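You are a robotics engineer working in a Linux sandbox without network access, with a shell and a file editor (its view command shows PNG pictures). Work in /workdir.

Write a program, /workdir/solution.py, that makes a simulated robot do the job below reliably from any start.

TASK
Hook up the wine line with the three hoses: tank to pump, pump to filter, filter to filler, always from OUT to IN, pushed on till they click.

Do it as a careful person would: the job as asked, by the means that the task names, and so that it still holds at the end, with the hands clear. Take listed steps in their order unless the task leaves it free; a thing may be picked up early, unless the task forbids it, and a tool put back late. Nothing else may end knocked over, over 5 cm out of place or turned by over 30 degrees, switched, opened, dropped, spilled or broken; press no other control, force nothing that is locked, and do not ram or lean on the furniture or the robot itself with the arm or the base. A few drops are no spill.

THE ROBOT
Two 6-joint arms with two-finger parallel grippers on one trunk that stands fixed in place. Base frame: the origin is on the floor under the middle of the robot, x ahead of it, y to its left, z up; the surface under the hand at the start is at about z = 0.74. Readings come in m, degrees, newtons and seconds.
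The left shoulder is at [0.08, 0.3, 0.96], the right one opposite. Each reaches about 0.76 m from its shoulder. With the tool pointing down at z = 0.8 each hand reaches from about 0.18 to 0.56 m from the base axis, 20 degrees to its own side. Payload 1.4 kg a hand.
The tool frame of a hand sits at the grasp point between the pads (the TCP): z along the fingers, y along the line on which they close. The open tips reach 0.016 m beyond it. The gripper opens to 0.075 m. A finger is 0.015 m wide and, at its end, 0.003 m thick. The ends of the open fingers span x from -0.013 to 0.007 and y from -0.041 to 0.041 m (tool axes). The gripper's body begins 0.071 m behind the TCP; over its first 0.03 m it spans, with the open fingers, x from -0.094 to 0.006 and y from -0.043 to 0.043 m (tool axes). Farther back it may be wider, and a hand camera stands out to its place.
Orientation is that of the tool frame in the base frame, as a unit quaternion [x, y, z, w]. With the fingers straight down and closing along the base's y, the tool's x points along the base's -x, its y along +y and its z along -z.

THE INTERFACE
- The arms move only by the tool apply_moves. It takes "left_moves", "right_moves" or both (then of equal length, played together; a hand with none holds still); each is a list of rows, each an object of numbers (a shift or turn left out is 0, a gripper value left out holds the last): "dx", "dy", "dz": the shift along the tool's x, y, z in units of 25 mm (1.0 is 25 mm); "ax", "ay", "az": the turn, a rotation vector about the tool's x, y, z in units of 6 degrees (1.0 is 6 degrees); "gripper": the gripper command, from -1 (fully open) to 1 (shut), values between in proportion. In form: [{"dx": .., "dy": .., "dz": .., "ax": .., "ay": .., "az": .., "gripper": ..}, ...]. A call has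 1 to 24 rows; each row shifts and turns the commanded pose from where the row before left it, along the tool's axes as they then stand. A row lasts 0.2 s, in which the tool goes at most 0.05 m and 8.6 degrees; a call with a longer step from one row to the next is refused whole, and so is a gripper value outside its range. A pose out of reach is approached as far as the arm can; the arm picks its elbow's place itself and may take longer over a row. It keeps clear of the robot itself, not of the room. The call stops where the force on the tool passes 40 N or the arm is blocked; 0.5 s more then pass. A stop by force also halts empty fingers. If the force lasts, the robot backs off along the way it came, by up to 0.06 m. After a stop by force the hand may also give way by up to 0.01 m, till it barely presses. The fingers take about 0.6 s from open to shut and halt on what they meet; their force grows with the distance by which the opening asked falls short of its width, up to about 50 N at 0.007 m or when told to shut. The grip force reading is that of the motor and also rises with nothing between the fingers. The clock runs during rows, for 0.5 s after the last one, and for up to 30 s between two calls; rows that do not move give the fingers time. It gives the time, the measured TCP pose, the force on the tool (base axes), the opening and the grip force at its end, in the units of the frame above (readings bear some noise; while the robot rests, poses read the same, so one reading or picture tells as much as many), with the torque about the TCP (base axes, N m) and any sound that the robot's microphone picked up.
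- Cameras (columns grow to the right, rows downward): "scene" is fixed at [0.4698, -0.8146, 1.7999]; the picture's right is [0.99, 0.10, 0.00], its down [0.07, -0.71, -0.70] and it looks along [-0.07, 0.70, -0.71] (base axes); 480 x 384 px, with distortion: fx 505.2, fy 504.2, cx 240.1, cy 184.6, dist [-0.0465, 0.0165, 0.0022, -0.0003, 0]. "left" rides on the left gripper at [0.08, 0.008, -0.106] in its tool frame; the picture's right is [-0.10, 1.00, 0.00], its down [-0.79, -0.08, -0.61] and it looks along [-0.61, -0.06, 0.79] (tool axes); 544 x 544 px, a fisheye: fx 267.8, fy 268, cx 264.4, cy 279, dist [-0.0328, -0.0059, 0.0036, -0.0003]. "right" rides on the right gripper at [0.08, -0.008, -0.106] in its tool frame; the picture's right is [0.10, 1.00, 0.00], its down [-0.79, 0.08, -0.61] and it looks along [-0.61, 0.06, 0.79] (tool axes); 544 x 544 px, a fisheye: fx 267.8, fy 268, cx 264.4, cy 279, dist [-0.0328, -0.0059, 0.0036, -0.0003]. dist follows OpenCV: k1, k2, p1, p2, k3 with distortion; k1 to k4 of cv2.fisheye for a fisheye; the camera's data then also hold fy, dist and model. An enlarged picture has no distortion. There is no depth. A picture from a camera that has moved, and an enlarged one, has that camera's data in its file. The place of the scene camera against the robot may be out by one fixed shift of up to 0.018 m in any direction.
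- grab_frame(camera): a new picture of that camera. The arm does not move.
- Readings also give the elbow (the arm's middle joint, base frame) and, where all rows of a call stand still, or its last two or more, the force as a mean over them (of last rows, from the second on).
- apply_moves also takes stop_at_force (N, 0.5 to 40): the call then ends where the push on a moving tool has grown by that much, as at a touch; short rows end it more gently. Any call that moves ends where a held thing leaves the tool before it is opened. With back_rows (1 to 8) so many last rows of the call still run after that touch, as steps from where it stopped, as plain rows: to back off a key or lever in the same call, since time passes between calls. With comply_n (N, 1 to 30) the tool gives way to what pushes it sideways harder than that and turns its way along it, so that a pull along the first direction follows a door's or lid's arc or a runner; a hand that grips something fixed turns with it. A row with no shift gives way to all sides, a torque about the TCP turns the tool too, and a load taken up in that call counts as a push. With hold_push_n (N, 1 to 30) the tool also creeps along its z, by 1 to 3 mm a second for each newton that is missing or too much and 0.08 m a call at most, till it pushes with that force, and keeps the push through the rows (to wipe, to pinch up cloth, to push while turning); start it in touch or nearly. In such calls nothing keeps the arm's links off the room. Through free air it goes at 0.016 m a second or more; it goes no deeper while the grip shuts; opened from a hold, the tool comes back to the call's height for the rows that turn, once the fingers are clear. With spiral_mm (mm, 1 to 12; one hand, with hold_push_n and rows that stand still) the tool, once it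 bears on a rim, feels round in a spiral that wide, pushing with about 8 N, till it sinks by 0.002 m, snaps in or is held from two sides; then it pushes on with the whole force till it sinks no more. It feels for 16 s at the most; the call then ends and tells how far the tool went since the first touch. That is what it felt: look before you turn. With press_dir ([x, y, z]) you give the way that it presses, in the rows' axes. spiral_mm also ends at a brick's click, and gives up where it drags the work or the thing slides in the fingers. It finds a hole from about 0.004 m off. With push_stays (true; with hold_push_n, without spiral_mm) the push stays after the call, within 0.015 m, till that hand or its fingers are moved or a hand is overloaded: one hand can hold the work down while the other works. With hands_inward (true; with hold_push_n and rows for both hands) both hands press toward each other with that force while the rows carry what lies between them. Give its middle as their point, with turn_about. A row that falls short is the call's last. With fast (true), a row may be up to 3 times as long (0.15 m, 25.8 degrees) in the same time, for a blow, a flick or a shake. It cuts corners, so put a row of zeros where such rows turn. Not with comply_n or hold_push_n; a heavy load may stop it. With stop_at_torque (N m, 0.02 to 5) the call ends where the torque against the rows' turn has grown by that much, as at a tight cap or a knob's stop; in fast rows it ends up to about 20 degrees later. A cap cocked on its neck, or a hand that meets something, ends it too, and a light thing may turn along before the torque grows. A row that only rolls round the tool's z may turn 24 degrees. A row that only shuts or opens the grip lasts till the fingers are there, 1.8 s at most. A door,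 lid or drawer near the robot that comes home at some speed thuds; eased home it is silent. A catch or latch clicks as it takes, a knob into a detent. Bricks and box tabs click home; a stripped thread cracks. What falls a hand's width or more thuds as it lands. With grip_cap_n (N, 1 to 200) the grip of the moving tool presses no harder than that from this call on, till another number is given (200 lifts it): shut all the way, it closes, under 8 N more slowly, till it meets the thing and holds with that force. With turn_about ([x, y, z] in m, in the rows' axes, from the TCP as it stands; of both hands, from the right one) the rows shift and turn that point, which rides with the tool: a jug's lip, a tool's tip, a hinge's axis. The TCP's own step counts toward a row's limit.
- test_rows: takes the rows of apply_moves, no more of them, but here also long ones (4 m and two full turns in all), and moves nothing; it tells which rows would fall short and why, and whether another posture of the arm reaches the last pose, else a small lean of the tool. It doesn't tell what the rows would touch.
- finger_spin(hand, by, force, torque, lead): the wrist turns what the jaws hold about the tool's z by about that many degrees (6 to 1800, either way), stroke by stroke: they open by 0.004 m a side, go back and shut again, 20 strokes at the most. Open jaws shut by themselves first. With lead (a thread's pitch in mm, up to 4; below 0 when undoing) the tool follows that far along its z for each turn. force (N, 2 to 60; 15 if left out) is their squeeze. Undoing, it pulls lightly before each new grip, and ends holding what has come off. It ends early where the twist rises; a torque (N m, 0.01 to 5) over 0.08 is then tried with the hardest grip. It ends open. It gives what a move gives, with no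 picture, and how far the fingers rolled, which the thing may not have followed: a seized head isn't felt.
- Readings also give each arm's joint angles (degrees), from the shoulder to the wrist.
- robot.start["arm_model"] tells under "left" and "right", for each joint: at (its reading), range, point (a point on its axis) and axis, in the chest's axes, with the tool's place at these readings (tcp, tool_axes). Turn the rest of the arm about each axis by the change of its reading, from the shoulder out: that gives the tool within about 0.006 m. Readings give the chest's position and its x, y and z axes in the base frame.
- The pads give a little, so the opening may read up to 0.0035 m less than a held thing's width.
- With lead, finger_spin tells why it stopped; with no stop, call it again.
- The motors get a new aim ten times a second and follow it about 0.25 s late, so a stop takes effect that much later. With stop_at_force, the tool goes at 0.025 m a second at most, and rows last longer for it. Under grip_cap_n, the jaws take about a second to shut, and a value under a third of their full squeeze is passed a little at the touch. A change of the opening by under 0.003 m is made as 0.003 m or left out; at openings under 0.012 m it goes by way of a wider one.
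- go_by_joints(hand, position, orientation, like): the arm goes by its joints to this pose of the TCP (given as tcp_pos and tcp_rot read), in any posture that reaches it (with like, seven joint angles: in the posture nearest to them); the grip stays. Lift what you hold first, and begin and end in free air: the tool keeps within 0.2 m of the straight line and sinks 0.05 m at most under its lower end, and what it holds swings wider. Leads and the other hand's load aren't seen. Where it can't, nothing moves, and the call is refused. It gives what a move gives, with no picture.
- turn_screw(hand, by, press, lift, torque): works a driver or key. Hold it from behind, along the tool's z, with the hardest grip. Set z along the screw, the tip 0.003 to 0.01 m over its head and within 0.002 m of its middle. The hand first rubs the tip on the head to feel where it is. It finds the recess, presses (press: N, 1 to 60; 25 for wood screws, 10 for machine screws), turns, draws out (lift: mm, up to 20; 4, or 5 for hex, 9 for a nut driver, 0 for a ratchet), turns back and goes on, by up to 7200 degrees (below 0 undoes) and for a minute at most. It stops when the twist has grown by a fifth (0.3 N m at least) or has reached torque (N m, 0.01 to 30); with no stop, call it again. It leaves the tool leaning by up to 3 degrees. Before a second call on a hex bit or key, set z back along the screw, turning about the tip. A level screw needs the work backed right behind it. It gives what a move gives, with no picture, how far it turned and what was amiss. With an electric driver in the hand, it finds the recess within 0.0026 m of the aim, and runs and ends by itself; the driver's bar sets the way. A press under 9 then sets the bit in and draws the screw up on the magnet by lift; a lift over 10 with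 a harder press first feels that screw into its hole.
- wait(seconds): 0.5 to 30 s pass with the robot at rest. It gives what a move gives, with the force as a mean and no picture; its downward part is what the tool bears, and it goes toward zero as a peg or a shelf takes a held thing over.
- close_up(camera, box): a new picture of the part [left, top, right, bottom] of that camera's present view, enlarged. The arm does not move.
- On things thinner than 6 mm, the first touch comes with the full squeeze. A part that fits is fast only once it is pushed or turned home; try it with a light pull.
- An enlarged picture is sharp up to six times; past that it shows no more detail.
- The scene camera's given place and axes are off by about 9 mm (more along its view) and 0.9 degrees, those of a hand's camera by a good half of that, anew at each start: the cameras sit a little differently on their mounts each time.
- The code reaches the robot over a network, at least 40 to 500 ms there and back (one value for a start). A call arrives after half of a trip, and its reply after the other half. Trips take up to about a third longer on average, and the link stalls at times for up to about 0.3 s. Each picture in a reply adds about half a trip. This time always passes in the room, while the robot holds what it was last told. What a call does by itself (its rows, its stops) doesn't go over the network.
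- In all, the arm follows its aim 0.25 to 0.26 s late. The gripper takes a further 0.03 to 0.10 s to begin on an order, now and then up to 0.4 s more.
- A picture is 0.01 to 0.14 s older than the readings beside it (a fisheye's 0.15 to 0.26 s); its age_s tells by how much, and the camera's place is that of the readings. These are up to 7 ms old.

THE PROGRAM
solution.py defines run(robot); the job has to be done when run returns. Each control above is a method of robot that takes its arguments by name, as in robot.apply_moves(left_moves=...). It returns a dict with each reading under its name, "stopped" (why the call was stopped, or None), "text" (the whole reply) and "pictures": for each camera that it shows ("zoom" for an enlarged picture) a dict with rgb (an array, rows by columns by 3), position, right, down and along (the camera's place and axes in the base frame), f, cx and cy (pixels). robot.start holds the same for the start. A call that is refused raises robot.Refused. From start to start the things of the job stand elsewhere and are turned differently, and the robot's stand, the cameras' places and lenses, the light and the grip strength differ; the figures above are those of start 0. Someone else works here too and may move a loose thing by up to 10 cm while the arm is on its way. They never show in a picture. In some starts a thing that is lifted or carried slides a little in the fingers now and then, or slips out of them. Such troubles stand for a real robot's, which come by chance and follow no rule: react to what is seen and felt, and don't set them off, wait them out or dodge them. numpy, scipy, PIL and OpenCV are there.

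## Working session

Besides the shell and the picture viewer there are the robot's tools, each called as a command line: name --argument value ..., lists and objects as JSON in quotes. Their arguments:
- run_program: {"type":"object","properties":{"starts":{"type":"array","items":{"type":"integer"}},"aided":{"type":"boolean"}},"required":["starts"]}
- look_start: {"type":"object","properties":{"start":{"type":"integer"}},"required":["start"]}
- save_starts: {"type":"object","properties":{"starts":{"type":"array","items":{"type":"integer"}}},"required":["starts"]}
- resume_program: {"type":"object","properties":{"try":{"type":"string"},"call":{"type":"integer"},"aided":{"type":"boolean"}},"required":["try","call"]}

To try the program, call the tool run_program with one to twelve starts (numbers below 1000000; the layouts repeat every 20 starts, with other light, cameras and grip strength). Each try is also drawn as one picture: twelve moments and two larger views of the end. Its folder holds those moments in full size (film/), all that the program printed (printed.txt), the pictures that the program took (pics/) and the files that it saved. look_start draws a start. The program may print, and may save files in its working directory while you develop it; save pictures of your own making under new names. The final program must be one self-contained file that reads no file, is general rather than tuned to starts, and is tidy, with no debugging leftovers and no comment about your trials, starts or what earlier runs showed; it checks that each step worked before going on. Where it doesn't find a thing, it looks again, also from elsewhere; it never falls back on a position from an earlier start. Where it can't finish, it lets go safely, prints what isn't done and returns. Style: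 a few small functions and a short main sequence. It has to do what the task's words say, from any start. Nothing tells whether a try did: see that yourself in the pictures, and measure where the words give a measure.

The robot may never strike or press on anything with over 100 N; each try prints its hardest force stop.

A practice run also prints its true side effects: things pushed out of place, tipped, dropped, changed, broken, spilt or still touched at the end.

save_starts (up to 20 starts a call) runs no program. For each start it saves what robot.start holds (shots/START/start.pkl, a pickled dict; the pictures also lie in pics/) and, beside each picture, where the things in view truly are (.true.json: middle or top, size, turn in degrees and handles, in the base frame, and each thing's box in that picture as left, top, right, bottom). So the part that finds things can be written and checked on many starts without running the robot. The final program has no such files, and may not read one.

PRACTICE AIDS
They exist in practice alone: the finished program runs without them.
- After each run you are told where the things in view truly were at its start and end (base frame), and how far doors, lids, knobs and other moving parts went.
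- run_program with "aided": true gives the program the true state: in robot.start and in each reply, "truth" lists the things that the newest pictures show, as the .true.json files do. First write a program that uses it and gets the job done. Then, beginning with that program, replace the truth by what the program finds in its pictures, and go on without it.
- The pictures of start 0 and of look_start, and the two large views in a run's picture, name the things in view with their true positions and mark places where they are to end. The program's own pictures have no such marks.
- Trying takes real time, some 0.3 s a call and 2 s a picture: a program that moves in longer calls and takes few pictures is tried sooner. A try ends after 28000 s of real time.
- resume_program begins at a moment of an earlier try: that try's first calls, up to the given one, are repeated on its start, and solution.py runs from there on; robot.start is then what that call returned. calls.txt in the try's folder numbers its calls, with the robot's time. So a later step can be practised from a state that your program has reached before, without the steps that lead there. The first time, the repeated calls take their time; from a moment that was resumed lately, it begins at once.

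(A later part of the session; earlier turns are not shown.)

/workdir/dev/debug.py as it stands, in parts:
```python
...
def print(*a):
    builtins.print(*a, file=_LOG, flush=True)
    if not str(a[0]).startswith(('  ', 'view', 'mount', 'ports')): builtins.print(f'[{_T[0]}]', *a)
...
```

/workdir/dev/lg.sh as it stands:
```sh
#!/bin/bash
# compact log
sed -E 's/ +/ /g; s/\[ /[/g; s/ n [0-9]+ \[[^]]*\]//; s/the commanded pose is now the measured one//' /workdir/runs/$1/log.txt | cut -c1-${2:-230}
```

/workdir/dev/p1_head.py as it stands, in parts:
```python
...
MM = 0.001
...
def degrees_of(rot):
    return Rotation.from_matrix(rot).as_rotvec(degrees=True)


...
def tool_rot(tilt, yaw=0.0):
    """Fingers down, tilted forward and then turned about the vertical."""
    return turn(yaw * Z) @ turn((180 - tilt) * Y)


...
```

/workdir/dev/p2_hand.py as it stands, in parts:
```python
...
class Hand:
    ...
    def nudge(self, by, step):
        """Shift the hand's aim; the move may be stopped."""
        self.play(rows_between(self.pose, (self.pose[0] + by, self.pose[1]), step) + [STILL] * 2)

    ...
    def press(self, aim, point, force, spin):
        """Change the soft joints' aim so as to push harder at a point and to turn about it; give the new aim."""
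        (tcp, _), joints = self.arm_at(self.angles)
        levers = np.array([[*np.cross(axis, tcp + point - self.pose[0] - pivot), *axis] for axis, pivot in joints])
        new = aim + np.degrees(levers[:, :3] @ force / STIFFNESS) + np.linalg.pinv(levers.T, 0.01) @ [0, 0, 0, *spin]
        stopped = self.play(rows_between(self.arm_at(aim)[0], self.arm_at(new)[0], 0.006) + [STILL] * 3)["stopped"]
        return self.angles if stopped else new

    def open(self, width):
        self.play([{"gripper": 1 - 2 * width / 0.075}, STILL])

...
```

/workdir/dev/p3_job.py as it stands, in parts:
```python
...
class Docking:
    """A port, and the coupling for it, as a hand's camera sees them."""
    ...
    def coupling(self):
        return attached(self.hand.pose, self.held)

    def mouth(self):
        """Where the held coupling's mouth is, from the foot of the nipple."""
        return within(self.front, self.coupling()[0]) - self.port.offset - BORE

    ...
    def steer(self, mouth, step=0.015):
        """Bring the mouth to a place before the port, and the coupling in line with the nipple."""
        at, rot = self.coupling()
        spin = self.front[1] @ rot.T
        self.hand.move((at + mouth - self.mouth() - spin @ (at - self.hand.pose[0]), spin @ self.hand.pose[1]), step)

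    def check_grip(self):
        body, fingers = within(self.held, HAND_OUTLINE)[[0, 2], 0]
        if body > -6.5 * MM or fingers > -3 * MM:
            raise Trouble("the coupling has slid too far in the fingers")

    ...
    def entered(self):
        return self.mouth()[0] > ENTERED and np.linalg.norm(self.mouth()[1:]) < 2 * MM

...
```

View /workdir/runs/021_start0/film.png

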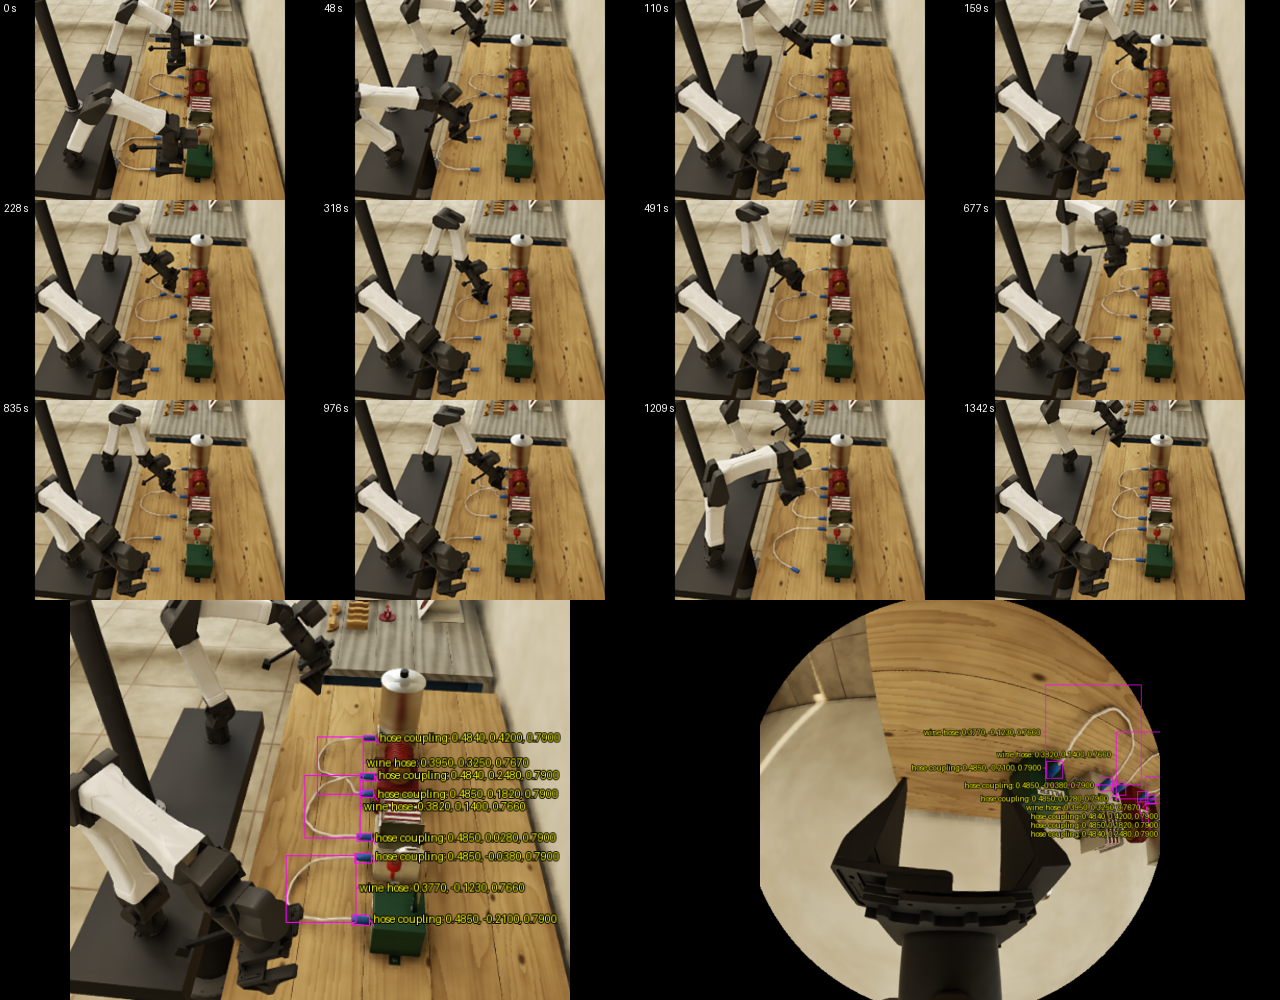

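```bash
cd /workdir; for r in 021_start5 021_start13; do echo == $r; dev/lg.sh $r 200 | grep -v "^ fronts\|^ coupling\|^view\|-inf\|mouth \[-5\|mouth \[-3[2-9]\|^ width\|^ ! t.*snap" ; done
```

```text
== 021_start5
mount left [77.1 5. -105.1]
mount right [73.6 -13.2 -104.6]
ports {'TANK OUT': [509, 264], 'FILTER IN': [513, -125], 'FILTER OUT': [513, -191], 'PUMP OUT': [515, 96], 'PUMP IN': [515, 30], 'FILLER IN': [513, -361]}
 end for TANK OUT [445.4 301.7] 24 hindrance 0.0 room 33
 feel t=85.4 False off by [-0.5 2.4 1.5] F [-0.4 -1. 2.8]
 dock t=97.2 mouth [-25.8 -0.7 0.4] rot [-0.1 -0.6 -0.2] held [23.1 0.2 4.9] [-0.3 0.3 0.1] 0.78 F [-3. -0.7 2.1]
 dock t=100.2 mouth [-15. 0.1 0.5] rot [0. -0.1 -0.2] held [22.3 0.1 5.3] [-0.3 0.6 0.1] 0.88 F [-7.8 -0.1 5.7]
 push TANK OUT clicked=True [[-6,0,-4],[-2,1,0],[-6,0,-1],[-11,0,-1],[-7,-2,-2],[-8,0,-1],[-16,-1,-1],[-11,0,-3],[-10,0,-1],[-18,1,-5],[-21,0,1],[-18,0,-2],[-19,0,-3],[-3,0,-5]]
 occupant t=132.5 TANK OUT depth -6.1 share 0.91
 end for PUMP IN [521.4 147.7] 24 hindrance 14.4 room -43
 way_out grip [-45.1 -1. 0. ] tilt 45 shift [-60. 0. 0.]
 drift [18. 1. 0.]
 feel t=165.4 True off by [1.3 1.3 14.7] F [-4.1 1.5 2. ]
 end for PUMP IN [468.8 132.6] 8 hindrance 0.0 room 21
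 feel t=209.4 False off by [-2.1 2.2 0.8] F [-0.9 -0.4 2.3]
 dock t=222.0 mouth [-26.1 0.2 -0.3] rot [0. 0.3 0.2] held [27.5 -0.4 6.6] [-0.2 -0.1 -0.6] 0.75 F [-4.1 3.2 1.4]
 dock t=225.3 mouth [-17.2 0.2 -0.1] rot [0.3 1.3 0. ] held [26.9 0. 6.5] [-0.2 0.5 -0.4] 0.82 F [-6.7 3.6 2.6]
 push PUMP IN clicked=True [[-4,-3,2],[-10,4,0],[-8,-3,0],[-10,-1,-3],[-12,-2,1],[-17,3,2],[-22,2,1],[-16,-8,-3],[-23,5,-4],[-28,2,2],[-4,1,-3]]
 occupant t=254.6 PUMP IN depth -5.5 share 0.94
 end for PUMP OUT [412.8 100.9] 28 hindrance 1.7 room 62
 way_out grip [-77. 0.9 0. ] tilt -8 shift [0. 30. 0.]
 drift [-1. -6. 0.]
 feel t=291.0 True off by [-0.3 -2.1 10.8] F [3.7 -2.1 2.4]
 reach r as the arm can: row 13 (row 13: joint 4 at its end (1 is at the shoulder); short by 0.008 m and 1.0 degrees)
 end for PUMP OUT [412.8 120.9] 28 hindrance 0.0 room 62
 feel t=341.4 False off by [-0.4 0.5 2.3] F [-1.2 -0.7 2.5]
 dock t=353.6 mouth [-27.3 -0.7 0.7] rot [-0.1 -0.1 0.1] held [23.2 -0.1 5.5] [-0. 0.2 -0.1] 0.8 F [-3.9 1.9 1.2]
 dock t=356.8 mouth [-17.4 -0.2 -0.1] rot [-0.1 0.5 -0.2] held [23. -0.2 5.5] [-0. 0.3 -0.1] 0.83 F [-8.5 2.4 5.4]
 push PUMP OUT clicked=True [[-6,-1,3],[-9,-1,-4],[-5,-2,-2],[-12,2,-2],[-13,-1,-4],[-16,-1,-1],[-14,-2,2],[-17,2,-1],[-20,-1,-2],[-17,-3,-1],[-7,2,-3],[0,-1,-3]]
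 occupant t=385.7 PUMP OUT depth -6.4 share 0.91
 end for FILTER IN [500.6 -56. ] 12 hindrance 4.3 room -13
 way_out grip [-29.1 -1.7 0. ] tilt 45 shift [-30. 0. 0.]
 drift [1. -1. 0.]
 feel t=420.6 True off by [-0.2 1.2 8.2] F [-2.2 -2. 1.5]
 reach far as the arm can: row 7 (row 7: joint 4 at its end (1 is at the shoulder); short by 0.007 m and 1.0 degrees)
 end for FILTER IN [471. -70.] 0 hindrance 0.0 room 22
 feel t=462.0 False off by [-0.6 -3.3 0.3] F [-3.9 -1.4 5.4]
 dock t=474.5 mouth [-27.4 1.2 -0.4] rot [-0.3 0.2 0.1] held [26.2 -0. 6.5] [-0. 0.2 -0.3] 0.71 F [-3.8 -1.7 1.2]
 dock t=476.7 mouth [-23.5 0.5 0.6] rot [-0.3 0.2 0.1] held [26.3 0.1 6.5] [-0. 0.2 -0.2] 0.68 F [-2. -0.6 1.4]
 dock t=479.7 mouth [-19. -0.5 -1.2] rot [-0.7 -0.4 0.3] held [26.5 0. 7.3] [-0. -1.2 -0.1] 0.72 F [-11.3 -2. 7.5]
 spiral stopped in row 4 (right hand): it sank and bears again, or is held from two sides; 
FILTER IN: the coupling has slid too far in the fingers
 end for FILTER IN [403.4 -171.2] -36 hindrance 0.5 room 64
 feel t=533.0 False off by [-0.7 2.1 -0.8] F [-0.1 -0. 2.1]
 dock t=545.9 mouth [-25.5 1.1 1.5] rot [0.3 -0.6 -0.1] held [25.1 0. 8.7] [-0.4 -0.2 -0.2] 0.68 F [-3.9 -1.8 1.2]
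 dock t=548.0 mouth [-23.8 0. 0.7] rot [0.1 0.3 0.2] held [25.1 -0.3 8.5] [-0.4 -0.2 -0.2] 0.65 F [-3.7 -1.7 1.5]
 dock t=551.2 mouth [-18.6 0. -0.3] rot [-0.8 -3.5 0.7] held [24.9 0. 10.2] [-0.4 -5. 0.2] 0.59 F [-7.5 -1.4 7.8]
 spiral stopped in row 4 (right hand): it sank and bears again, or is held from two sides; 
 dock t=569.8 mouth [-11.3 0. 0.1] rot [0.2 -3.5 5.2] held [24.8 0.4 12.6] [-0.5 -13.3 0.6] 0.61 F [-13.2 0.9 1.5]
FILTER IN: the coupling has slid too far in the fingers
 end for FILTER IN [411.4 -157.7] -24 hindrance 0.2 room 58
 way_out grip [0. 0. 0.] tilt 45 shift [30. 0. 0.]
 drift [4. -4. 0.]
 feel t=606.1 True off by [0. 0.6 8.5] F [0.3 3.4 -0.1]
 reach far as the arm can: row 7 (row 7: joint 4 at its end (1 is at the shoulder); short by 0.006 m and 1.0 degrees)
 end for FILTER IN [438.8 -162.9] -28 hindrance 0.0 room 36
 feel t=650.1 False off by [-2. 1. 2.9] F [-1.8 -1. 1.9]
 dock t=662.9 mouth [-26.5 2. 0.5] rot [-0.2 0.3 0.2] held [28.4 0.6 6. ] [-0.1 -0.5 0.7] 0.72 F [-3.3 -2.1 1.3]
 dock t=665.1 mouth [-25.6 -2. -1.3] rot [-0.2 0.4 -0. ] held [28.2 0. 6.1] [-0.1 -0.5 0.5] 0.75 F [0.6 1.3 1.2]
 dock t=667.2 mouth [-21.5 0.1 0.9] rot [0.2 -0.2 -0.2] held [28.6 0.6 5.8] [-0.1 -0.5 0.7] 0.74 F [-3.3 -1.5 0.2]
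 dock t=670.2 mouth [-19.4 0.3 -1.7] rot [-0.4 -2.4 -0.3] held [28.7 0.6 7.1] [-0.1 -3.5 0.6] 0.78 F [-9.6 -2.5 5.5]
 spiral None
 dock t=687.9 mouth [-9.8 0.7 -1.8] rot [-2. -1.5 2.5] held [31.6 1.1 15.8] [0. -14.2 0.3] 0.6 F [-13. -2.2 2.8]
FILTER IN: the coupling has slid too far in the fingers
 end for FILTER IN [472.6 -122. ] -12 hindrance 0.0 room 15
 feel t=726.4 True off by [-3.4 -0.1 0.6] F [-1.6 2. 1. ]
 dock t=738.3 mouth [-26.8 0.8 0. ] rot [0.2 -0. 0.1] held [28.5 0.2 6.6] [0.7 0.3 -0.1] 0.65 F [-2.9 -1.4 0.7]
 dock t=741.5 mouth [-19.3 0.6 -0.8] rot [-0.2 -3.2 1. ] held [28. 0.2 8.8] [0.6 -4.3 0.3] 0.66 F [-10.5 -1.8 6.1]
 spiral None
 dock t=759.0 mouth [-19.9 -0.8 2.2] rot [-4.3 -2.1 2.4] held [19.3 -0.2 15.8] [0.7 -12.2 -0.4] 0.51 F [-13.2 -2.3 4.1]
 dock t=762.0 mouth [-8.1 0.7 -0.2] rot [-3.2 -10.7 2. ] held [31.5 0.9 15. ] [0.8 -17.8 -0.8] 0.6 F [-1.4 0.4 0.2]
FILTER IN: the coupling has slid too far in the fingers
 end for FILTER IN [446.3 -127.2] -16 hindrance 0.0 room 38
 feel t=799.9 False off by [-0.4 -0.6 0. ] F [-0.9 0.1 2.4]
 dock t=811.6 mouth [-27.3 1.1 0.1] rot [0.1 -0.2 0.1] held [25.2 0.2 6.9] [0.1 -0.9 0.2] 0.75 F [-4.2 -2. 1.5]
 dock t=813.8 mouth [-24.6 -0.2 -0.9] rot [-0. 0.5 0.2] held [24.6 0.3 7.1] [0.1 -0.6 0.3] 0.71 F [-3.2 -1.4 0.2]
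 dock t=817.2 mouth [-17.1 -0.2 0.3] rot [-0.2 1.3 0.5] held [24.9 -0.1 7. ] [0.1 -0.5 0.1] 0.76 F [-6.4 -1.4 2.6]
 push FILTER IN clicked=True [[-6,0,2],[-5,2,1],[-9,-1,-2],[-10,1,-5],[-15,-2,0],[-17,1,0],[-12,4,-1],[-16,-1,1],[-17,1,-1],[-21,-1,-3],[-20,-1,-5],[-4,2,-1]]
 occupant t=846.8 FILTER IN depth -5.8 share 0.89
 end for FILTER OUT [370.3 -94.8] 16 hindrance 0.0 room 10
 feel t=877.4 True off by [-1. -2.2 0.2] F [-10.6 -3.6 12.8]
 dock t=887.8 mouth [-31.7 0.4 1.7] rot [-0. -0.6 0.2] held [27.6 0.3 6.7] [0.4 -0.1 0.6] 0.7 F [-3.4 -1.2 1.4]
 dock t=889.8 mouth [-26.7 -0.4 0.2] rot [-0. -0.1 0. ] held [27.6 0.5 7.1] [0.4 -0.2 0.7] 0.73 F [-4.3 -1.2 1.6]
 dock t=892.9 mouth [-15.9 0.1 0. ] rot [-0.2 -0.8 -0.1] held [28.3 0.1 7.4] [0.4 -1.4 0.6] 0.8 F [-9. -1.7 6. ]
 push FILTER OUT clicked=True [[-11,0,3],[-11,0,-2],[-14,0,0],[-12,0,-1],[-13,2,0],[-17,-1,-4],[-20,0,-1],[-21,-1,0],[-24,1,-2],[-26,-1,0],[-18,3,-4],[-10,-1,-2],[-3,1,-1]]
 occupant t=924.3 FILTER OUT depth -7.6 share 0.89
 end for FILLER IN [426.8 -297.4] 8 hindrance 0.0 room 63
 feel t=953.8 False off by [-1.8 0.7 0.5] F [-2.4 -0.9 6.7]
 dock t=965.8 mouth [-25.3 -0.6 1.3] rot [-0. -0.9 -0.2] held [27.3 0.3 6.1] [-0. -0.4 0.4] 0.71 F [-4.2 -0.3 1.5]
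 dock t=968.0 mouth [-25.5 0.2 -0.2] rot [0.1 -0. -0.2] held [27.2 0.3 6. ] [-0. -0.4 0.3] 0.68 F [-1.9 0. 1.2]
 dock t=971.1 mouth [-15.4 -0.1 -0.1] rot [0.1 0.1 0.1] held [27.3 0.1 6.1] [-0. -0.4 0.2] 0.69 F [-8.5 0.5 6. ]
 push FILLER IN clicked=True [[-6,1,1],[-10,-1,-2],[-7,-1,-3],[-7,1,-2],[-13,-1,0],[-15,0,-4],[-13,1,-2],[-19,0,-2],[-18,-1,-2],[-16,-2,-1],[-21,1,-4],[-23,-1,-2],[-5,0,-4]]
 occupant t=1002.3 FILLER IN depth -6.9 share 0.92
 occupant t=1009.1 TANK OUT depth -5.7 share 0.93
 occupant t=1013.9 PUMP IN depth -6.1 share 0.92
 occupant t=1017.8 PUMP OUT depth -5.5 share 0.92
 occupant t=1026.3 FILTER IN depth -6.0 share 0.91
 occupant t=1030.1 FILTER OUT depth -7.4 share 0.90
 occupant t=1034.7 FILLER IN depth -6.8 share 0.91
The line is hooked up.
real 1611
== 021_start13
mount left [80.3 4.5 -107.9]
mount right [80.9 -13.6 -104.9]
ports {'TANK OUT': [515, 273], 'PUMP OUT': [514, 97], 'PUMP IN': [514, 31], 'FILTER IN': [513, -123], 'FILTER OUT': [513, -189], 'FILLER IN': [512, -360]}
 end for TANK OUT [367.4 245.7] 24 hindrance 0.1 room 14
 feel t=92.1 False off by [0.5 0.3 -0.9] F [-2.2 -0.3 5.3]
 dock t=105.2 mouth [-26.2 0.4 0.6] rot [0.1 -0.1 -0.3] held [23.6 -0. 7.5] [-0.2 0.5 -0.1] 0.79 F [-4. -0.3 1.4]
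 dock t=108.6 mouth [-19. -0.1 -0.4] rot [0.3 -3.8 -0.3] held [23.6 -0. 8.9] [-0.2 -4.2 -0.1] 0.82 F [-14.4 0.7 11.7]
 spiral stopped in row 4 (left hand): it sank and bears again, or is held from two sides; 
 dock t=112.1 mouth [-13.5 -0. 0.3] rot [0.4 -2.9 -0.2] held [22.8 -0. 9.2] [-0.2 -5.1 -0.2] 0.84 F [-8.3 0.2 4.5]
TANK OUT: the coupling has slid too far in the fingers
 end for TANK OUT [433. 278.] 0 hindrance 0.0 room 62
 feel t=157.1 False off by [1.8 1. 1.3] F [-2.3 -0.1 2.7]
 dock t=170.3 mouth [-26.3 -0.7 -0.4] rot [-0. -0.2 -0.3] held [23.9 0.1 5.5] [0.2 -0. -0.2] 0.83 F [-3.9 -0.2 1.8]
 dock t=173.8 mouth [-17. 0. 0.2] rot [0. -4.8 -0.5] held [24.1 0.1 7.3] [0.2 -5.6 -0.3] 0.84 F [-8. 0.4 5.7]
TANK OUT: the coupling has slid too far in the fingers
 end for TANK OUT [435. 278.] 0 hindrance 0.0 room 60
 feel t=220.8 False off by [0.6 1.3 0.8] F [-0.8 -0.5 3.4]
 dock t=231.4 mouth [-31.3 -0.7 2.3] rot [-0.1 -1. 0.1] held [25.6 0.1 5.9] [0.2 0.2 -0. ] 0.79 F [-0.6 -0.6 0.6]
 dock t=233.6 mouth [-26.7 -1.4 -0.5] rot [-0.1 -0.1 -0.2] held [25.8 0.3 6.1] [0.2 -0. -0. ] 0.74 F [-3.6 -0. 1.4]
 dock t=236.1 mouth [-26.1 -0.7 -0.5] rot [0.1 0.4 -0.1] held [25.2 0.1 5.9] [0.2 0.4 -0. ] 0.78 F [-2.8 -0.3 0.4]
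 dock t=239.4 mouth [-17.4 -0. 0.2] rot [-0.1 -6.5 -0.4] held [24.9 0.2 8.7] [0.2 -7.6 -0.2] 0.82 F [-9.2 -0.8 7.2]
TANK OUT: the coupling has slid too far in the fingers
 end for TANK OUT [435. 278.] 0 hindrance 0.0 room 60
 way_out grip [0. 0. 0.] tilt 45 shift [-20. 20. 0.]
 drift [-13. -4. 0.]
 feel t=281.1 False off by [0.5 0.6 0.1] F [-2. -0.3 3.1]
 feel t=282.8 True off by [0.4 0.5 18.4] F [-6.5 0.4 2.4]
 end for TANK OUT [417. 299.3] 4 hindrance 0.0 room 54
 feel t=329.3 False off by [-0.6 0.1 0.1] F [-1.5 0.1 3.3]
 dock t=342.8 mouth [-25.7 0.8 0.4] rot [-0.4 -0.2 -0. ] held [26.9 0.3 6.1] [0.3 0.1 -0.1] 0.69 F [-3.4 -0.3 1.5]
 dock t=346.2 mouth [-16. -0. 0.1] rot [-0.4 -0.1 -0.2] held [26.5 0.3 6. ] [0.3 0. -0. ] 0.73 F [-10.1 0.4 7.5]
 push TANK OUT clicked=True [[-6,0,2],[-10,0,-3],[-11,-1,-3],[-16,1,1],[-17,-1,1],[-15,0,0],[-21,0,1],[-23,-1,-4],[-23,1,-2],[-25,-1,1],[-24,1,-4],[12,0,2],[3,-1,2]]
 occupant t=382.4 TANK OUT depth -7.7 share 0.91
 end for PUMP IN [444.6 76. ] -12 hindrance 0.0 room 46
 feel t=422.8 False off by [0.5 -1.5 1.8] F [-0.1 0.1 2.7]
 dock t=436.2 mouth [-28.2 2.2 -1.4] rot [0.1 0.1 0.2] held [25.5 0. 5.4] [0.2 -0.1 -0.6] 0.83 F [-3.6 2.9 1.3]
 dock t=438.6 mouth [-24.2 -1.1 -0.1] rot [-0.2 -0.1 0.2] held [25.2 -0. 5.6] [0.2 -0.1 -0.6] 0.79 F [-3.6 3.1 1.5]
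 dock t=440.7 mouth [-23.5 -0.1 -0.3] rot [-0. 0.1 0. ] held [25. -0.1 5.8] [0.2 -0. -0.6] 0.78 F [-0.1 -1.1 0.4]
 dock t=444.0 mouth [-16.2 -0. 0.2] rot [0.1 0.6 -0.3] held [25.4 -0.2 5.8] [0.2 -0.3 -0.7] 0.77 F [-7.5 3.2 3.4]
 push PUMP IN clicked=True [[-6,-4,1],[-9,2,1],[-11,-1,0],[-13,-3,0],[-16,2,0],[-17,-3,-2],[-24,4,1],[-21,-3,-3],[-27,3,-2],[-6,2,1],[3,-2,-2]]
 occupant t=475.1 PUMP IN depth -6.1 share 0.93
 end for PUMP OUT [396.3 27.2] 16 hindrance 0.4 room 36
 feel t=519.8 False off by [1.4 0. 0. ] F [-1.5 0.5 1.2]
 dock t=533.2 mouth [-26.3 -0.5 0.2] rot [0.1 -0.2 -0. ] held [22.8 0.5 6.4] [0.2 0.3 0.2] 0.84 F [-3.8 2. 1.1]
 dock t=536.5 mouth [-20.2 0.8 -1.3] rot [0.8 -1.5 -0.6] held [22.3 0.2 7.4] [0.2 -2. 0. ] 0.87 F [-12.2 2.4 8.6]
 spiral stopped in row 4 (left hand): it sank and bears again, or is held from two sides; 
 dock t=541.4 mouth [-12.9 -0.1 0.3] rot [0.8 -3. -1.5] held [22.4 -0.1 8.4] [0.2 -6.1 -0.3] 0.83 F [-10.9 1.7 5.2]
PUMP OUT: the coupling has slid too far in the fingers
 reach r as the arm can: row 12 (row 12: joint 4 at its end (1 is at the shoulder); short by 0.009 m and 1.0 degrees)
 end for PUMP OUT [418.6 114. ] 12 hindrance 0.0 room 57
 feel t=593.1 False off by [0.6 1.3 -0.5] F [-1.6 0. 2.5]
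 ! t=597.8 left stopped=stopped in row 5 (left hand): the held thing left the tool;  heard=None F=[0.6, -0.9, -0.7]
PUMP OUT: the left hand was stopped: stopped in row 5 (left hand): the held thing left the tool; 
 end for PUMP OUT [426.3 119.2] 16 hindrance 0.0 room 61
 feel t=644.6 False off by [-2.5 -1.2 -0.1] F [-0.7 -0.8 2.1]
 dock t=658.6 mouth [-26.1 -0.6 -0.9] rot [0.1 0.2 -0. ] held [27.6 0.2 7.9] [0.1 -0.4 0. ] 0.76 F [-3.5 1.8 1. ]
 dock t=660.9 mouth [-26.1 -0.5 -1. ] rot [0.1 0.3 0.1] held [27.5 0.2 7.9] [0.1 -0.3 0.1] 0.81 F [1.1 -1. -0.2]
 dock t=663.1 mouth [-23.4 0.8 0.5] rot [-0. 0.1 0.2] held [27.4 0.2 7.9] [0.1 -0.4 0.1] 0.77 F [-3. 1.4 0.4]
 dock t=666.1 mouth [-15.7 -0.1 0. ] rot [0.3 0.3 0.2] held [27.7 0.4 7.9] [0.1 -0.5 0.2] 0.76 F [-8.8 3.1 6.1]
 push PUMP OUT clicked=True [[-4,-4,1],[-7,0,0],[-14,2,-2],[-12,-3,-1],[-12,-2,1],[-19,1,1],[-23,1,-1],[-21,0,-4],[-23,1,-5],[-5,2,0]]
 occupant t=695.2 PUMP OUT depth -4.5 share 0.92
 end for FILTER IN [449.4 -147.7] -24 hindrance 0.0 room 31
 feel t=735.6 False off by [-0.2 1.4 0.6] F [-2.9 -1.4 2.8]
 ! t=740.7 right stopped=stopped in row 5 (right hand): the held thing left the tool;  heard=None F=[0.4, 0.1, -2.7]
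FILTER IN: the right hand was stopped: stopped in row 5 (right hand): the held thing left the tool; 
 reach far as the arm can: row 7 (row 7: joint 4 at its end (1 is at the shoulder); short by 0.006 m and 1.0 degrees)
 end for FILTER IN [464.1 -158.1] -32 hindrance 0.0 room 10
 feel t=779.5 False off by [0.1 -1.2 1. ] F [-2.1 -1. 1.9]
 dock t=793.0 mouth [-28.3 0.3 -0.3] rot [-0. 0.4 0.3] held [24.6 0.1 6.1] [0.3 0. -0.3] 0.74 F [-1.5 -0.9 1. ]
 dock t=796.8 mouth [-15.1 0.1 -0. ] rot [-0.3 0.3 -0.1] held [25.2 0.5 6.3] [0.3 -0.2 -0.2] 0.77 F [-7.2 -2.1 4.9]
 push FILTER IN clicked=True [[-8,1,4],[-6,1,0],[-7,0,-3],[-9,2,-3],[-14,-3,-2],[-12,4,-1],[-18,-3,-2],[-20,1,-3],[-18,4,3],[-18,0,-3],[-10,-3,2],[0,2,1]]
 occupant t=829.3 FILTER IN depth -7.8 share 0.94
 end for FILTER OUT [351.9 -195.5] 20 hindrance 1.9 room -5
 way_out grip [0. 0. 0.] tilt -8 shift [30. -10. 0.]
 drift [-2. 0. 0.]
 feel t=856.3 True off by [0.1 -0.6 8.3] F [-0.1 0.8 2.7]
 end for FILTER OUT [382.3 -204.8] 16 hindrance 0.3 room 22
 feel t=898.9 True off by [-0.5 -0.3 -0.1] F [-10.3 -2.7 16.5]
 dock t=912.3 mouth [-27.4 -0.2 0.4] rot [0. 0.5 0.1] held [25.2 0.3 7. ] [0. 0.1 -0.1] 0.61 F [-3.8 -0.6 1.4]
 dock t=915.8 mouth [-15.6 0.4 -0.2] rot [0.1 0.6 0.4] held [25.8 -0.1 7.1] [0. -0.4 -0.3] 0.66 F [-8.1 -1.4 5.3]
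 push FILTER OUT clicked=True [[-7,1,3],[-7,2,1],[-9,0,-4],[-13,-3,-3],[-18,1,1],[-14,3,0],[-23,-3,0],[-22,1,-2],[-20,1,2],[-24,-1,-6],[-23,1,-5],[-23,0,-6],[-10,0,1],[0,0,0]]
 occupant t=952.9 FILTER OUT depth -7.3 share 0.88
 end for FILLER IN [412.6 -370. ] -12 hindrance 0.0 room 51
 feel t=988.4 False off by [-1.2 0.2 0.5] F [-1.4 0.1 3.5]
 dock t=1001.3 mouth [-26.7 0.7 0.1] rot [-0.1 -0.5 0.1] held [26.4 -0.2 7.2] [0.2 -0.4 -1. ] 0.7 F [-3.4 -0.3 1.1]
 dock t=1004.8 mouth [-15.8 -0. 0. ] rot [-0. 0.1 0.3] held [25.4 -0.1 6.9] [0.2 0.1 -0.8] 0.65 F [-9.7 0.3 7.3]
 push FILLER IN clicked=True [[-5,0,-1],[-8,0,-2],[-10,-1,-1],[-6,-1,-3],[-13,0,-2],[-14,0,-2],[-10,-1,0],[-15,0,-3],[-16,0,-1],[-23,2,-1],[-22,-1,0],[-20,0,-6],[-5,-1,-2]]
 occupant t=1038.2 FILLER IN depth -6.7 share 0.93
 occupant t=1045.3 TANK OUT depth -6.8 share 0.92
 occupant t=1050.7 PUMP IN depth -6.1 share 0.92
 occupant t=1055.0 PUMP OUT depth -6.1 share 0.91
 occupant t=1064.2 FILTER IN depth -7.4 share 0.94
 occupant t=1068.5 FILTER OUT depth -6.7 share 0.89
 occupant t=1073.3 FILLER IN depth -6.6 share 0.93
The line is hooked up.
real 1505
```

```bash
cd /workdir; cp dev/p3_job.py dev/old_p3_v3.py; cp dev/p2_hand.py dev/old_p2_v3.py; cat > dev/exp9.py <<'EOF'

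# ---- experiment: ways to enter
def _look(d, tag):
    before = d.mouth() * 1000
    _plain_look(d, 0.006)
    print(f'  T {tag} pred', before, 'seen', d.mouth() * 1000, 'rot', degrees_of(d.front[1].T @ d.coupling()[1]), 'heldpitch', round(degrees_of(tool_rot(45) @ d.held[1])[1], 1), 'F', d.hand.force)
def _creep(d, to, bias, step=1.5 * MM):
    path = []
    for _ in range(int((to - d.mouth()[0]) / step) + 2):
        m = d.mouth()
        if m[0] > to - 0.4 * MM: break
        d.hand.nudge(d.front[1] @ [min(step, to - m[0]), -0.7 * m[1], 0.7 * (bias - m[2])], 0.003)
        path.append((d.mouth() * 1000).round(1).tolist())
    print('  T creep', str(path).replace(' ', ''))
def _trial(d, kind, bias):
    h = d.hand
    print(f'  T == {d.port} {kind} {bias * 1000}')
    if kind == 'A':
        for stand_off in (0.035, 0.027, 0.025, 0.023, 0.022):
            d.steer(-stand_off * X + bias * Z); _look(d, 'line')
            if stand_off < 0.03 and np.linalg.norm((d.mouth() - bias * Z)[1:]) < 1 * MM: break
        h.nudge(d.front[1] @ (-0.017 * X + bias * Z - d.mouth()), 0.002)
    else:
        d.steer(-0.032 * X + bias * Z); _look(d, 'line')
        _creep(d, -0.023, bias, 2 * MM); _look(d, 'line')
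        _creep(d, -0.0175, bias)
    _look(d, 'step')
    aim = h.angles
    for _ in range(2):
        at, rot = d.coupling()
        aim = h.press(aim, at, 3 * X + (h.force - 1.5 * Z) * [0, 0.6, 0.6], np.zeros(3))
    _look(d, 'press')
    print('  T result', kind, bias * 1000, d.entered())
    for _ in range(3):
        if np.linalg.norm(h.force) > 6:
            aim = h.press(aim, d.coupling()[0], 0.75 * h.force, np.zeros(3))
    h.nudge(d.front[1] @ X * (-0.036 - d.mouth()[0]), 0.003)
    d.steer(np.array([-0.055, 0, 0]))
    _look(d, 'back')
_plug = Docking.plug
_DONE = set()
def plug(d):
    if str(d.port) not in _DONE and not d.entered():
        _DONE.add(str(d.port))
        for kind, bias in (('A', 0), ('B', 0), ('A', 1), ('B', 1), ('A', 2), ('B', 2)):
            d.check_grip()
            _trial(d, kind, bias * MM)
        if len(_DONE) == 5: raise SystemExit
    _plug(d)
Docking.plug = plug
_run2 = run
def run(robot):
    try: _run2(robot)
    except SystemExit: pass
EOF
cd dev; cat p1_head.py p1b_tips.py p1c_map.py p2_hand.py p3_job.py > /tmp/a.py; echo "_plain_look = Docking.look" >> /tmp/a.py; cat /tmp/a.py viz.py debug.py exp9.py > ../solution.py; cd /tmp; python3 -c "exec(open('/workdir/solution.py').read())"
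```

```text
(no output)
```

run_program --starts '[13]'

```text
start 13: the program ran to its end; ended at 1211 s after 770 calls; force stops 0; side effects: wl hose2 a is still touched; picture: runs/022_start13/film.png
truly, at the start (base frame, m): wine hose middle [0.28, 0.11, 0.745]; hose coupling middle [0.343, 0.235, 0.749], turned -64.0 degrees; hose coupling middle [0.417, 0.082, 0.749], turned -64.0 degrees; wine hose middle [0.294, -0.093, 0.745]; hose coupling middle [0.373, 0.023, 0.749], turned -72.0 degrees; hose coupling middle [0.426, -0.139, 0.749], turned -72.0 degrees; wine hose middle [0.253, -0.318, 0.744]; hose coupling middle [0.33, -0.202, 0.749], turned -71.0 degrees; hose coupling middle [0.386, -0.362, 0.749], turned -71.0 degrees
truly, at the end (base frame, m): wine hose middle [0.383, 0.151, 0.765]; hose coupling middle [0.481, 0.27, 0.79], turned -90.0 degrees; hose coupling middle [0.484, 0.032, 0.79], turned -90.0 degrees; wine hose middle [0.381, -0.011, 0.767]; hose coupling middle [0.485, 0.098, 0.79], turned -90.0 degrees; hose coupling middle [0.484, -0.122, 0.79], turned -90.0 degrees; wine hose middle [0.306, -0.252, 0.757]; hose coupling middle [0.437, -0.191, 0.793], turned -91.0 degrees; hose coupling middle [0.389, -0.364, 0.749], turned -107.0 degrees
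[167.4] TANK OUT: the coupling is not where it was
[1210.9] real 1823
```

```bash
cd /workdir; dev/lg.sh 022_start13 260 | grep -v "^ fronts\|^ coupling\|^view\|-inf\|^ width\|T back" | head -120
```

```text
mount left [80.3 4.5 -107.9]
mount right [80.9 -13.7 -104.9]
ports {'TANK OUT': [515, 273], 'PUMP OUT': [514, 98], 'PUMP IN': [514, 32], 'FILTER IN': [513, -123], 'FILTER OUT': [513, -189], 'FILLER IN': [512, -359]}
 end for TANK OUT [365.4 245.7] 24 hindrance 0.1 room 12
 feel t=86.3 False off by [-1.4 0.3 -0.7] F [-0.1 -0.7 3.1]
 dock t=95.2 mouth [-56.9 -2.4 -3.7] rot [-0.2 0.5 0.5] held [25.9 0.3 7.2] [0. 0.1 0.4] 0.72 F [-2.6 -0.5 1.4]
 T == TANK OUT A 0.0
 T line pred [-33.3 -1.2 3.9] seen [-33.1 0.4 2.7] rot [0.1 -0.6 0.2] heldpitch 0.2 F [-2.1 -0.6 0.9]
 T line pred [-26.6 -0.3 1.8] seen [-26.8 0.2 1.4] rot [-0. -0.2 -0.2] heldpitch 0.0 F [-3.3 -0.5 1.3]
 T line pred [-25.9 -0.1 -1.3] seen [-25.6 0.2 -1.1] rot [-0. -0. -0.3] heldpitch 0.1 F [-3.5 0.1 1.8]
 T line pred [-21.9 -0.8 1.2] seen [-22.8 -0.1 1. ] rot [-0. 0.2 -0.3] heldpitch 0.5 F [-4.1 0.3 1.6]
 T step pred [-19.5 0.4 -1.4] seen [-19.1 -0.4 -0.7] rot [-0. -1.9 -0.4] heldpitch -2.1 F [-10.7 0.6 7.8]
 T press pred [-14.7 0.4 3.1] seen [-15.9 -0. 0.2] rot [-0.3 -3.5 -0.3] heldpitch -2.8 F [-3.5 -1.5 -3.9]
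 T result A 0.0 True
 T == TANK OUT B 0.0
 T line pred [-33.9 1.9 -1.2] seen [-29.7 2. -2.8] rot [0.3 -1.4 0.9] heldpitch -7.0 F [0.5 0.1 -3.1]
 T creep [[-27.4,-0.0,-0.5],[-26.4,0.4,0.4],[-23.0,-0.7,1.1]]
 T line pred [-23. -0.7 1.1] seen [-24.6 0. 3.9] rot [0.1 -4.5 0.7] heldpitch -9.9 F [-3.6 0.5 0.6]
 T creep [[-25.0,0.7,1.0],[-23.8,0.1,-0.1],[-21.8,-0.2,-0.3],[-19.7,0.3,-0.4],[-18.5,0.1,-0.1],[-17.2,-1.4,0.2]]
 T step pred [-17.2 -1.4 0.2] seen [-16.5 -0.7 -0.7] rot [0.1 -4.3 0.9] heldpitch -9.9 F [-3.6 1.3 1.1]
 T press pred [1.9 0.3 13.4] seen [0. 0.7 12.8] rot [0. -8.6 1.6] heldpitch -9.9 F [-1.1 0.4 -0.7]
 T result B 0.0 False
 T == TANK OUT A 1.0
 T line pred [-36.8 -0.6 0. ] seen [-36.3 -0. -0.1] rot [-0.3 0.2 -0.6] heldpitch -5.2 F [-0.1 -0.7 2.3]
 T line pred [-26.2 -2.6 1.2] seen [-26.6 0.1 3.8] rot [0. -6. 0.2] heldpitch -11.0 F [-1.7 0.3 1.4]
 T line pred [-23.9 1. 1.9] seen [-29. -1.1 3.6] rot [-0.1 0.6 -0.2] heldpitch -10.6 F [-3.4 -0.1 0.8]
TANK OUT: the coupling is not where it was
 end for TANK OUT [421. 281.3] 4 hindrance 0.0 room 58
 feel t=205.5 False off by [1.6 -0.7 0.1] F [-1.5 0.1 3.3]
 dock t=213.6 mouth [-55.2 -2.5 1. ] rot [0. -0.1 -0.1] held [23.8 -0.1 6.3] [0.2 0. -0.1] 0.78 F [-3.1 -0.5 1.8]
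 dock t=216.0 mouth [-32.6 -0.5 0.9] rot [-0.1 -0.6 -0. ] held [23.1 0.2 6.5] [0.2 0.3 0. ] 0.82 F [-3.7 -0.1 1.3]
 dock t=218.4 mouth [-28.6 0.1 0.5] rot [-0.1 0.2 -0.3] held [22.7 0.2 6.7] [0.2 0.4 0. ] 0.81 F [-4.2 -0.2 1.8]
 dock t=222.2 mouth [-13.1 0. 0.1] rot [-0.1 0.1 -0.1] held [23.3 0.1 6.5] [0.2 -0. -0.1] 0.82 F [-11.9 0.1 9.2]
 ! t=240.9 left stopped=stopped in row 5 (left hand): the arm was blocked;  heard=snap F=[4.5, 0.2, -3.2]
 push TANK OUT clicked=True [[-14,0,5],[-3,-2,-4],[-2,0,0],[-1,0,-1],[-14,1,4],[-14,0,1],[-19,0,0],[-13,-2,0],[-20,1,0],[-20,1,-1],[-22,0,-1],[-26,-2,-1],[-25,1,-8],[6,0,13],[3,0,3]]
 occupant t=256.1 TANK OUT depth -9.2 share 0.90
 end for PUMP IN [444.6 78. ] -12 hindrance 0.0 room 46
 feel t=296.2 False off by [2.4 0.1 1.1] F [-3.1 1.6 2.9]
 dock t=305.0 mouth [-53.6 3.4 -0.4] rot [0.3 -0.4 1.1] held [23.6 0.2 5.3] [0.3 -0.2 -0. ] 0.82 F [-2.1 1.9 0.9]
 T == PUMP IN A 0.0
 T line pred [-36. 0.7 0.5] seen [-35.2 2.4 0.4] rot [-0.2 -0.2 0.3] heldpitch -0.2 F [-3.8 3.5 1.7]
 T line pred [-26.4 -1.4 1.4] seen [-26.3 -1.4 1.4] rot [0. -0. 0.1] heldpitch -0.2 F [-3.5 2.4 1. ]
 T line pred [-26.1 0.3 -0.6] seen [-26.3 0.6 -0.9] rot [0.2 0.1 -0.2] heldpitch -0.0 F [0.3 -1. 0.6]
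 T line pred [-23.1 0.2 -0.2] seen [-23.5 0.4 0.1] rot [-0. -0. -0.1] heldpitch -0.2 F [-3.7 2.6 1.5]
 T step pred [-17.5 -0.1 0.3] seen [-17.5 0. 0.3] rot [-0.1 0.1 0.1] heldpitch -0.1 F [-6. 4. 2.5]
 T press pred [-14.7 -0.1 1.7] seen [-15.6 -0. 0.2] rot [-0.1 -0.5 0.1] heldpitch -0.2 F [-9.2 4.7 0.7]
 T result A 0.0 True
 T == PUMP IN B 0.0
 T line pred [-31.3 -1.6 3.2] seen [-32.1 -1.6 3.5] rot [-0.6 -0.5 0.5] heldpitch -0.2 F [-3.5 3. 1.6]
 T creep [[-30.7,-0.6,0.6],[-29.0,0.4,0.8],[-26.9,-0.4,-0.1],[-24.7,0.2,0.1],[-24.0,0.4,-1.0],[-22.3,-1.1,0.6]]
 T line pred [-22.3 -1.1 0.6] seen [-22.9 -0.9 0.6] rot [-0.4 -0.4 0.5] heldpitch -0.2 F [-3.4 2.3 1.3]
 T creep [[-20.8,-0.2,0.1],[-18.9,-0.2,0.4],[-17.5,-0.2,0.2]]
 T step pred [-17.5 -0.2 0.2] seen [-17.9 0.1 0.3] rot [-0.6 -0.4 0.5] heldpitch -0.1 F [-4.7 3.1 2.2]
 T press pred [-14.9 0.5 1.2] seen [-16. 0. 0.2] rot [-0.7 -0.7 0.5] heldpitch -0.2 F [-6.2 0. 0.9]
 T result B 0.0 True
 T == PUMP IN A 1.0
 T line pred [-34.2 -1.8 4.5] seen [-34.5 -2.4 4.9] rot [-0.6 -0.6 0.6] heldpitch -0.1 F [-3.7 3.4 1.9]
 T line pred [-26.9 -1. 1.2] seen [-26.9 -0.7 1. ] rot [-0.2 0.1 -0.2] heldpitch -0.1 F [-3.5 3.3 1.4]
 T step pred [-17.3 -0.1 0.3] seen [-17.5 0.1 0.3] rot [-0.1 0.3 -0.3] heldpitch -0.1 F [-5.2 3.7 2.2]
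 T press pred [-15. 0.2 1.6] seen [-16.5 -0. 0.3] rot [-0. 0.2 -0.1] heldpitch 0.1 F [-2.9 -2.5 -0.4]
 T result A 1.0 True
 T == PUMP IN B 1.0
 T line pred [-31.4 -0.3 5.2] seen [-32.7 -1.8 5.7] rot [-0.6 -0.2 0.5] heldpitch 1.4 F [-3.9 3.4 1.3]
 T creep [[-31.9,-0.6,2.1],[-30.6,1.0,-0.0],[-27.5,-1.3,2.0],[-26.4,0.3,1.0],[-24.4,-0.2,0.1],[-21.5,-0.9,2.2]]
 T line pred [-21.5 -0.9 2.2] seen [-21. -0.3 2.1] rot [-0.5 -0.4 0.3] heldpitch 1.4 F [-3.4 2.7 0.6]
 T creep [[-19.7,-0.3,0.9],[-18.7,-0.1,1.7],[-17.6,-0.0,0.7]]
 T step pred [-17.6 -0. 0.7] seen [-18.2 0.2 0.5] rot [-0.5 0.1 0.1] heldpitch 1.6 F [-3.2 2.4 1.6]
 T press pred [-15.3 0.3 1.4] seen [-16.4 0. 0.3] rot [-0.6 -0.4 0.4] heldpitch 1.5 F [-7.5 2. -1.2]
 T result B 1.0 True
 T == PUMP IN A 2.0
 T line pred [-35.4 -0.1 4.1] seen [-36.7 -0.9 4.6] rot [-0.3 -0.4 0.4] heldpitch 1.6 F [-3.6 2.9 1.3]
 T line pred [-26.7 0.3 1.9] seen [-27. 0.5 1.7] rot [-0.1 -0.1 0.2] heldpitch 1.5 F [-2.9 2.2 1.1]
 T step pred [-18.4 -0.4 1.5] seen [-17.3 -0.2 -0.4] rot [0.2 2.2 -0.2] heldpitch 3.5 F [-4.5 3.4 1. ]
 T press pred [-14.6 -0.3 -0.8] seen [-16.5 0.1 0.3] rot [-0.5 0.4 -0.1] heldpitch 1.7 F [-6. 1.7 0.3]
 T result A 2.0 True
 T == PUMP IN B 2.0
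 T line pred [-31.6 -1. 6.7] seen [-32.2 -1.8 7.2] rot [-0.5 -0.9 0.7] heldpitch 1.7 F [-3.2 2.9 1.4]
 T creep [[-30.2,0.2,3.9],[-27.8,0.7,1.8],[-24.7,-0.6,2.5],[-23.8,-0.5,1.7],[-23.1,-0.5,1.9]]
 T line pred [-23.1 -0.5 1.9] seen [-23.3 -0. 1.8] rot [-0.4 -0.8 0.8] heldpitch 1.6 F [-3.3 2.4 1.5]
 T creep [[-20.4,0.2,2.2],[-19.6,0.4,1.6],[-18.8,0.2,1.8],[-17.5,-0.1,1.0]]
 T step pred [-17.5 -0.1 1. ] seen [-17.9 0. 0.3] rot [-0.3 -0.4 0.7] heldpitch 1.8 F [-3.1 2.4 0.1]
 T press pred [-14.4 1.5 0.6] seen [-16.2 0.1 0.3] rot [-0.4 -0.5 0.9] heldpitch 1.8 F [-7.6 -0.7 0.7]
 T result B 2.0 True
 dock t=458.9 mouth [-37.3 -1.4 2.5] rot [-0.5 -0.3 0.3] held [23.7 -0.1 4.4] [0.2 1.8 -0.5] 0.81 F [-3.6 2.9 1.6]
 dock t=461.1 mouth [-25.7 -0.1 0.4] rot [-0. -0.1 -0.1] held [23.6 -0.2 4.5] [0.2 1.9 -0.5] 0.79 F [-2.1 1.6 2. ]
 dock t=464.6 mouth [-15.8 0. 0.2] rot [0.4 0.3 -0.3] held [23.8 0.1 4.6] [0.2 1.7 -0.4] 0.77 F [-8.4 4.3 4.8]
 ! t=481.2 left stopped=None heard=snap F=[-23.2, -1.0, -4.0]
 push PUMP IN clicked=True [[-3,-5,1],[-9,5,1],[-1,-1,1],[-3,-3,1],[-6,0,1],[-5,3,2],[0,-2,-2],[-4,-3,1],[-3,-2,0],[-3,-1,1],[-7,2,-1],[0,-2,0],[0,-4,-2],[-6,2,0],[1,-3,1],[-5,1,1],[-8,-1,1],[0,0,0],[-6,-4,1],[-9,0,1],[-13,3,0],[-16,-2,-1],[-19,1,2],[-19,-3,-1
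 occupant t=492.2 PUMP IN depth -6.8 share 0.93
 end for PUMP OUT [396.3 27.2] 16 hindrance 0.2 room 36
 feel t=536.4 False off by [-0.4 1. 0.6] F [-1.9 2.4 1.9]
 dock t=544.8 mouth [-55.9 3. 0.4] rot [-0.2 -0.3 0.2] held [25.7 -0. 6.6] [-0.6 -0.5 -0. ] 0.78 F [-3.6 1.6 1.6]
 T == PUMP OUT A 0.0
 T line pred [-33.6 -3.5 1.4] seen [-33.8 -2.2 0.8] rot [-0.2 -0.3 -0.2] heldpitch -0.4 F [-3.4 1.9 1.3]
 T line pred [-26.8 -0.6 1.3] seen [-26.2 -0.3 0.9] rot [-0.1 -0.4 0.1] heldpitch -0.5 F [-3.5 1.8 1.6]
 T step pred [-18.1 -0.2 0.2] seen [-18.2 0.4 0.1] rot [-0.1 -0.3 0.1] heldpitch -0.4 F [-4.1 1.6 1.4]
 T press pred [-14.4 0.9 0.9] seen [-15.7 -0.1 0.1] rot [-0.1 -0.4 0.1] heldpitch -0.4 F [-8.8 0.3 1.5]
 T result A 0.0 True
 T == PUMP OUT B 0.0
 T line pred [-30.2 -1.6 4.5] seen [-31.6 -2.2 4.4] rot [-0.7 -0.9 0.6] heldpitch -0.4 F [-3.5 2.3 1.5]
 T creep [[-30.5,0.9,-0.0],[-27.3,0.4,0.5],[-25.5,0.0,-0.1],[-22.4,-0.8,0.6]]
 T line pred [-22.4 -0.8 0.6] seen [-22.8 -0.4 0.6] rot [-0.6 -0.7 0.6] heldpitch -0.5 F [-3.4 1.6 1.5]
 T creep [[-22.1,-0.2,-0.1],[-20.2,-0.7,-0.2],[-18.4,-0.3,0.3],[-17.6,-0.4,0.3]]
 T step pred [-17.6 -0.4 0.3] seen [-17.5 -0.1 0.1] rot [-0.5 -0.7 0.6] heldpitch -0.5 F [-4.6 1.9 2.3]
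 T press pred [-14.6 0.5 1.6] seen [-15.7 -0.1 0.1] rot [-0.7 -1.2 0.8] heldpitch -0.5 F [-5. -1.8 -0.7]
 T result B 0.0 True
 T == PUMP OUT A 1.0
 T line pred [-37. -1.9 1.8] seen [-38.4 -2.4 2.2] rot [-0.6 0.5 -0.1] heldpitch 4.1 F [0.1 -0.3 2.1]
 T line pred [-27. 0.7 0.2] seen [-27.3 1. -0.2] rot [0.1 -0. 0. ] heldpitch 4.2 F [-2.9 1.8 2. ]
 T line pred [-23.3 -1.8 2.9] seen [-22.8 -1.7 2.9] rot [-0.2 -0.8 0.1] heldpitch 3.9 F [-3. 2. 1.2]
 T line pred [-22.1 0.6 2.1] seen [-22.8 0.8 1.8] rot [0. 0.2 0.2] heldpitch 4.3 F [-3.3 1.4 0.9]
 T line pred [-22.4 0.9 -0. ] seen [-22.1 0.7 0.3] rot [0.1 0.2 0.3] heldpitch 4.2 F [-3.7 1.7 1.7]
 T step pred [-17.2 -0.1 0.5] seen [-17.2 -0.1 0.1] rot [0.2 0.2 0.3] heldpitch 4.2 F [-5.7 2. 2.8]
 T press pred [-15.1 -0.2 1. ] seen [-16.2 -0.1 0.1] rot [-0. -0.2 0.3] heldpitch 4.2 F [-7.8 1.3 0.5]
 T result A 1.0 True
 T == PUMP OUT B 1.0
 T line pred [-30.5 -0.2 4.8] seen [-31. -0.6 5.3] rot [-0.4 -0.8 0.7] heldpitch 4.2 F [-3.4 2.2 1.6]
 T creep [[-29.9,-0.7,1.5],[-27.5,-0.1,1.6],[-26.2,0.2,0.4],[-23.8,0.2,1.9],[-23.9,0.7,1.1]]
 T line pred [-23.9 0.7 1.1] seen [-24.4 1. 0.6] rot [-0.2 -0.3 0.8] heldpitch 4.4 F [-2.3 1.1 1.7]
 T creep [[-22.7,-0.2,0.8],[-20.5,-1.1,1.8],[-18.3,-0.5,0.0],[-18.0,-0.4,0.1],[-17.8,-0.4,0.4]]
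```

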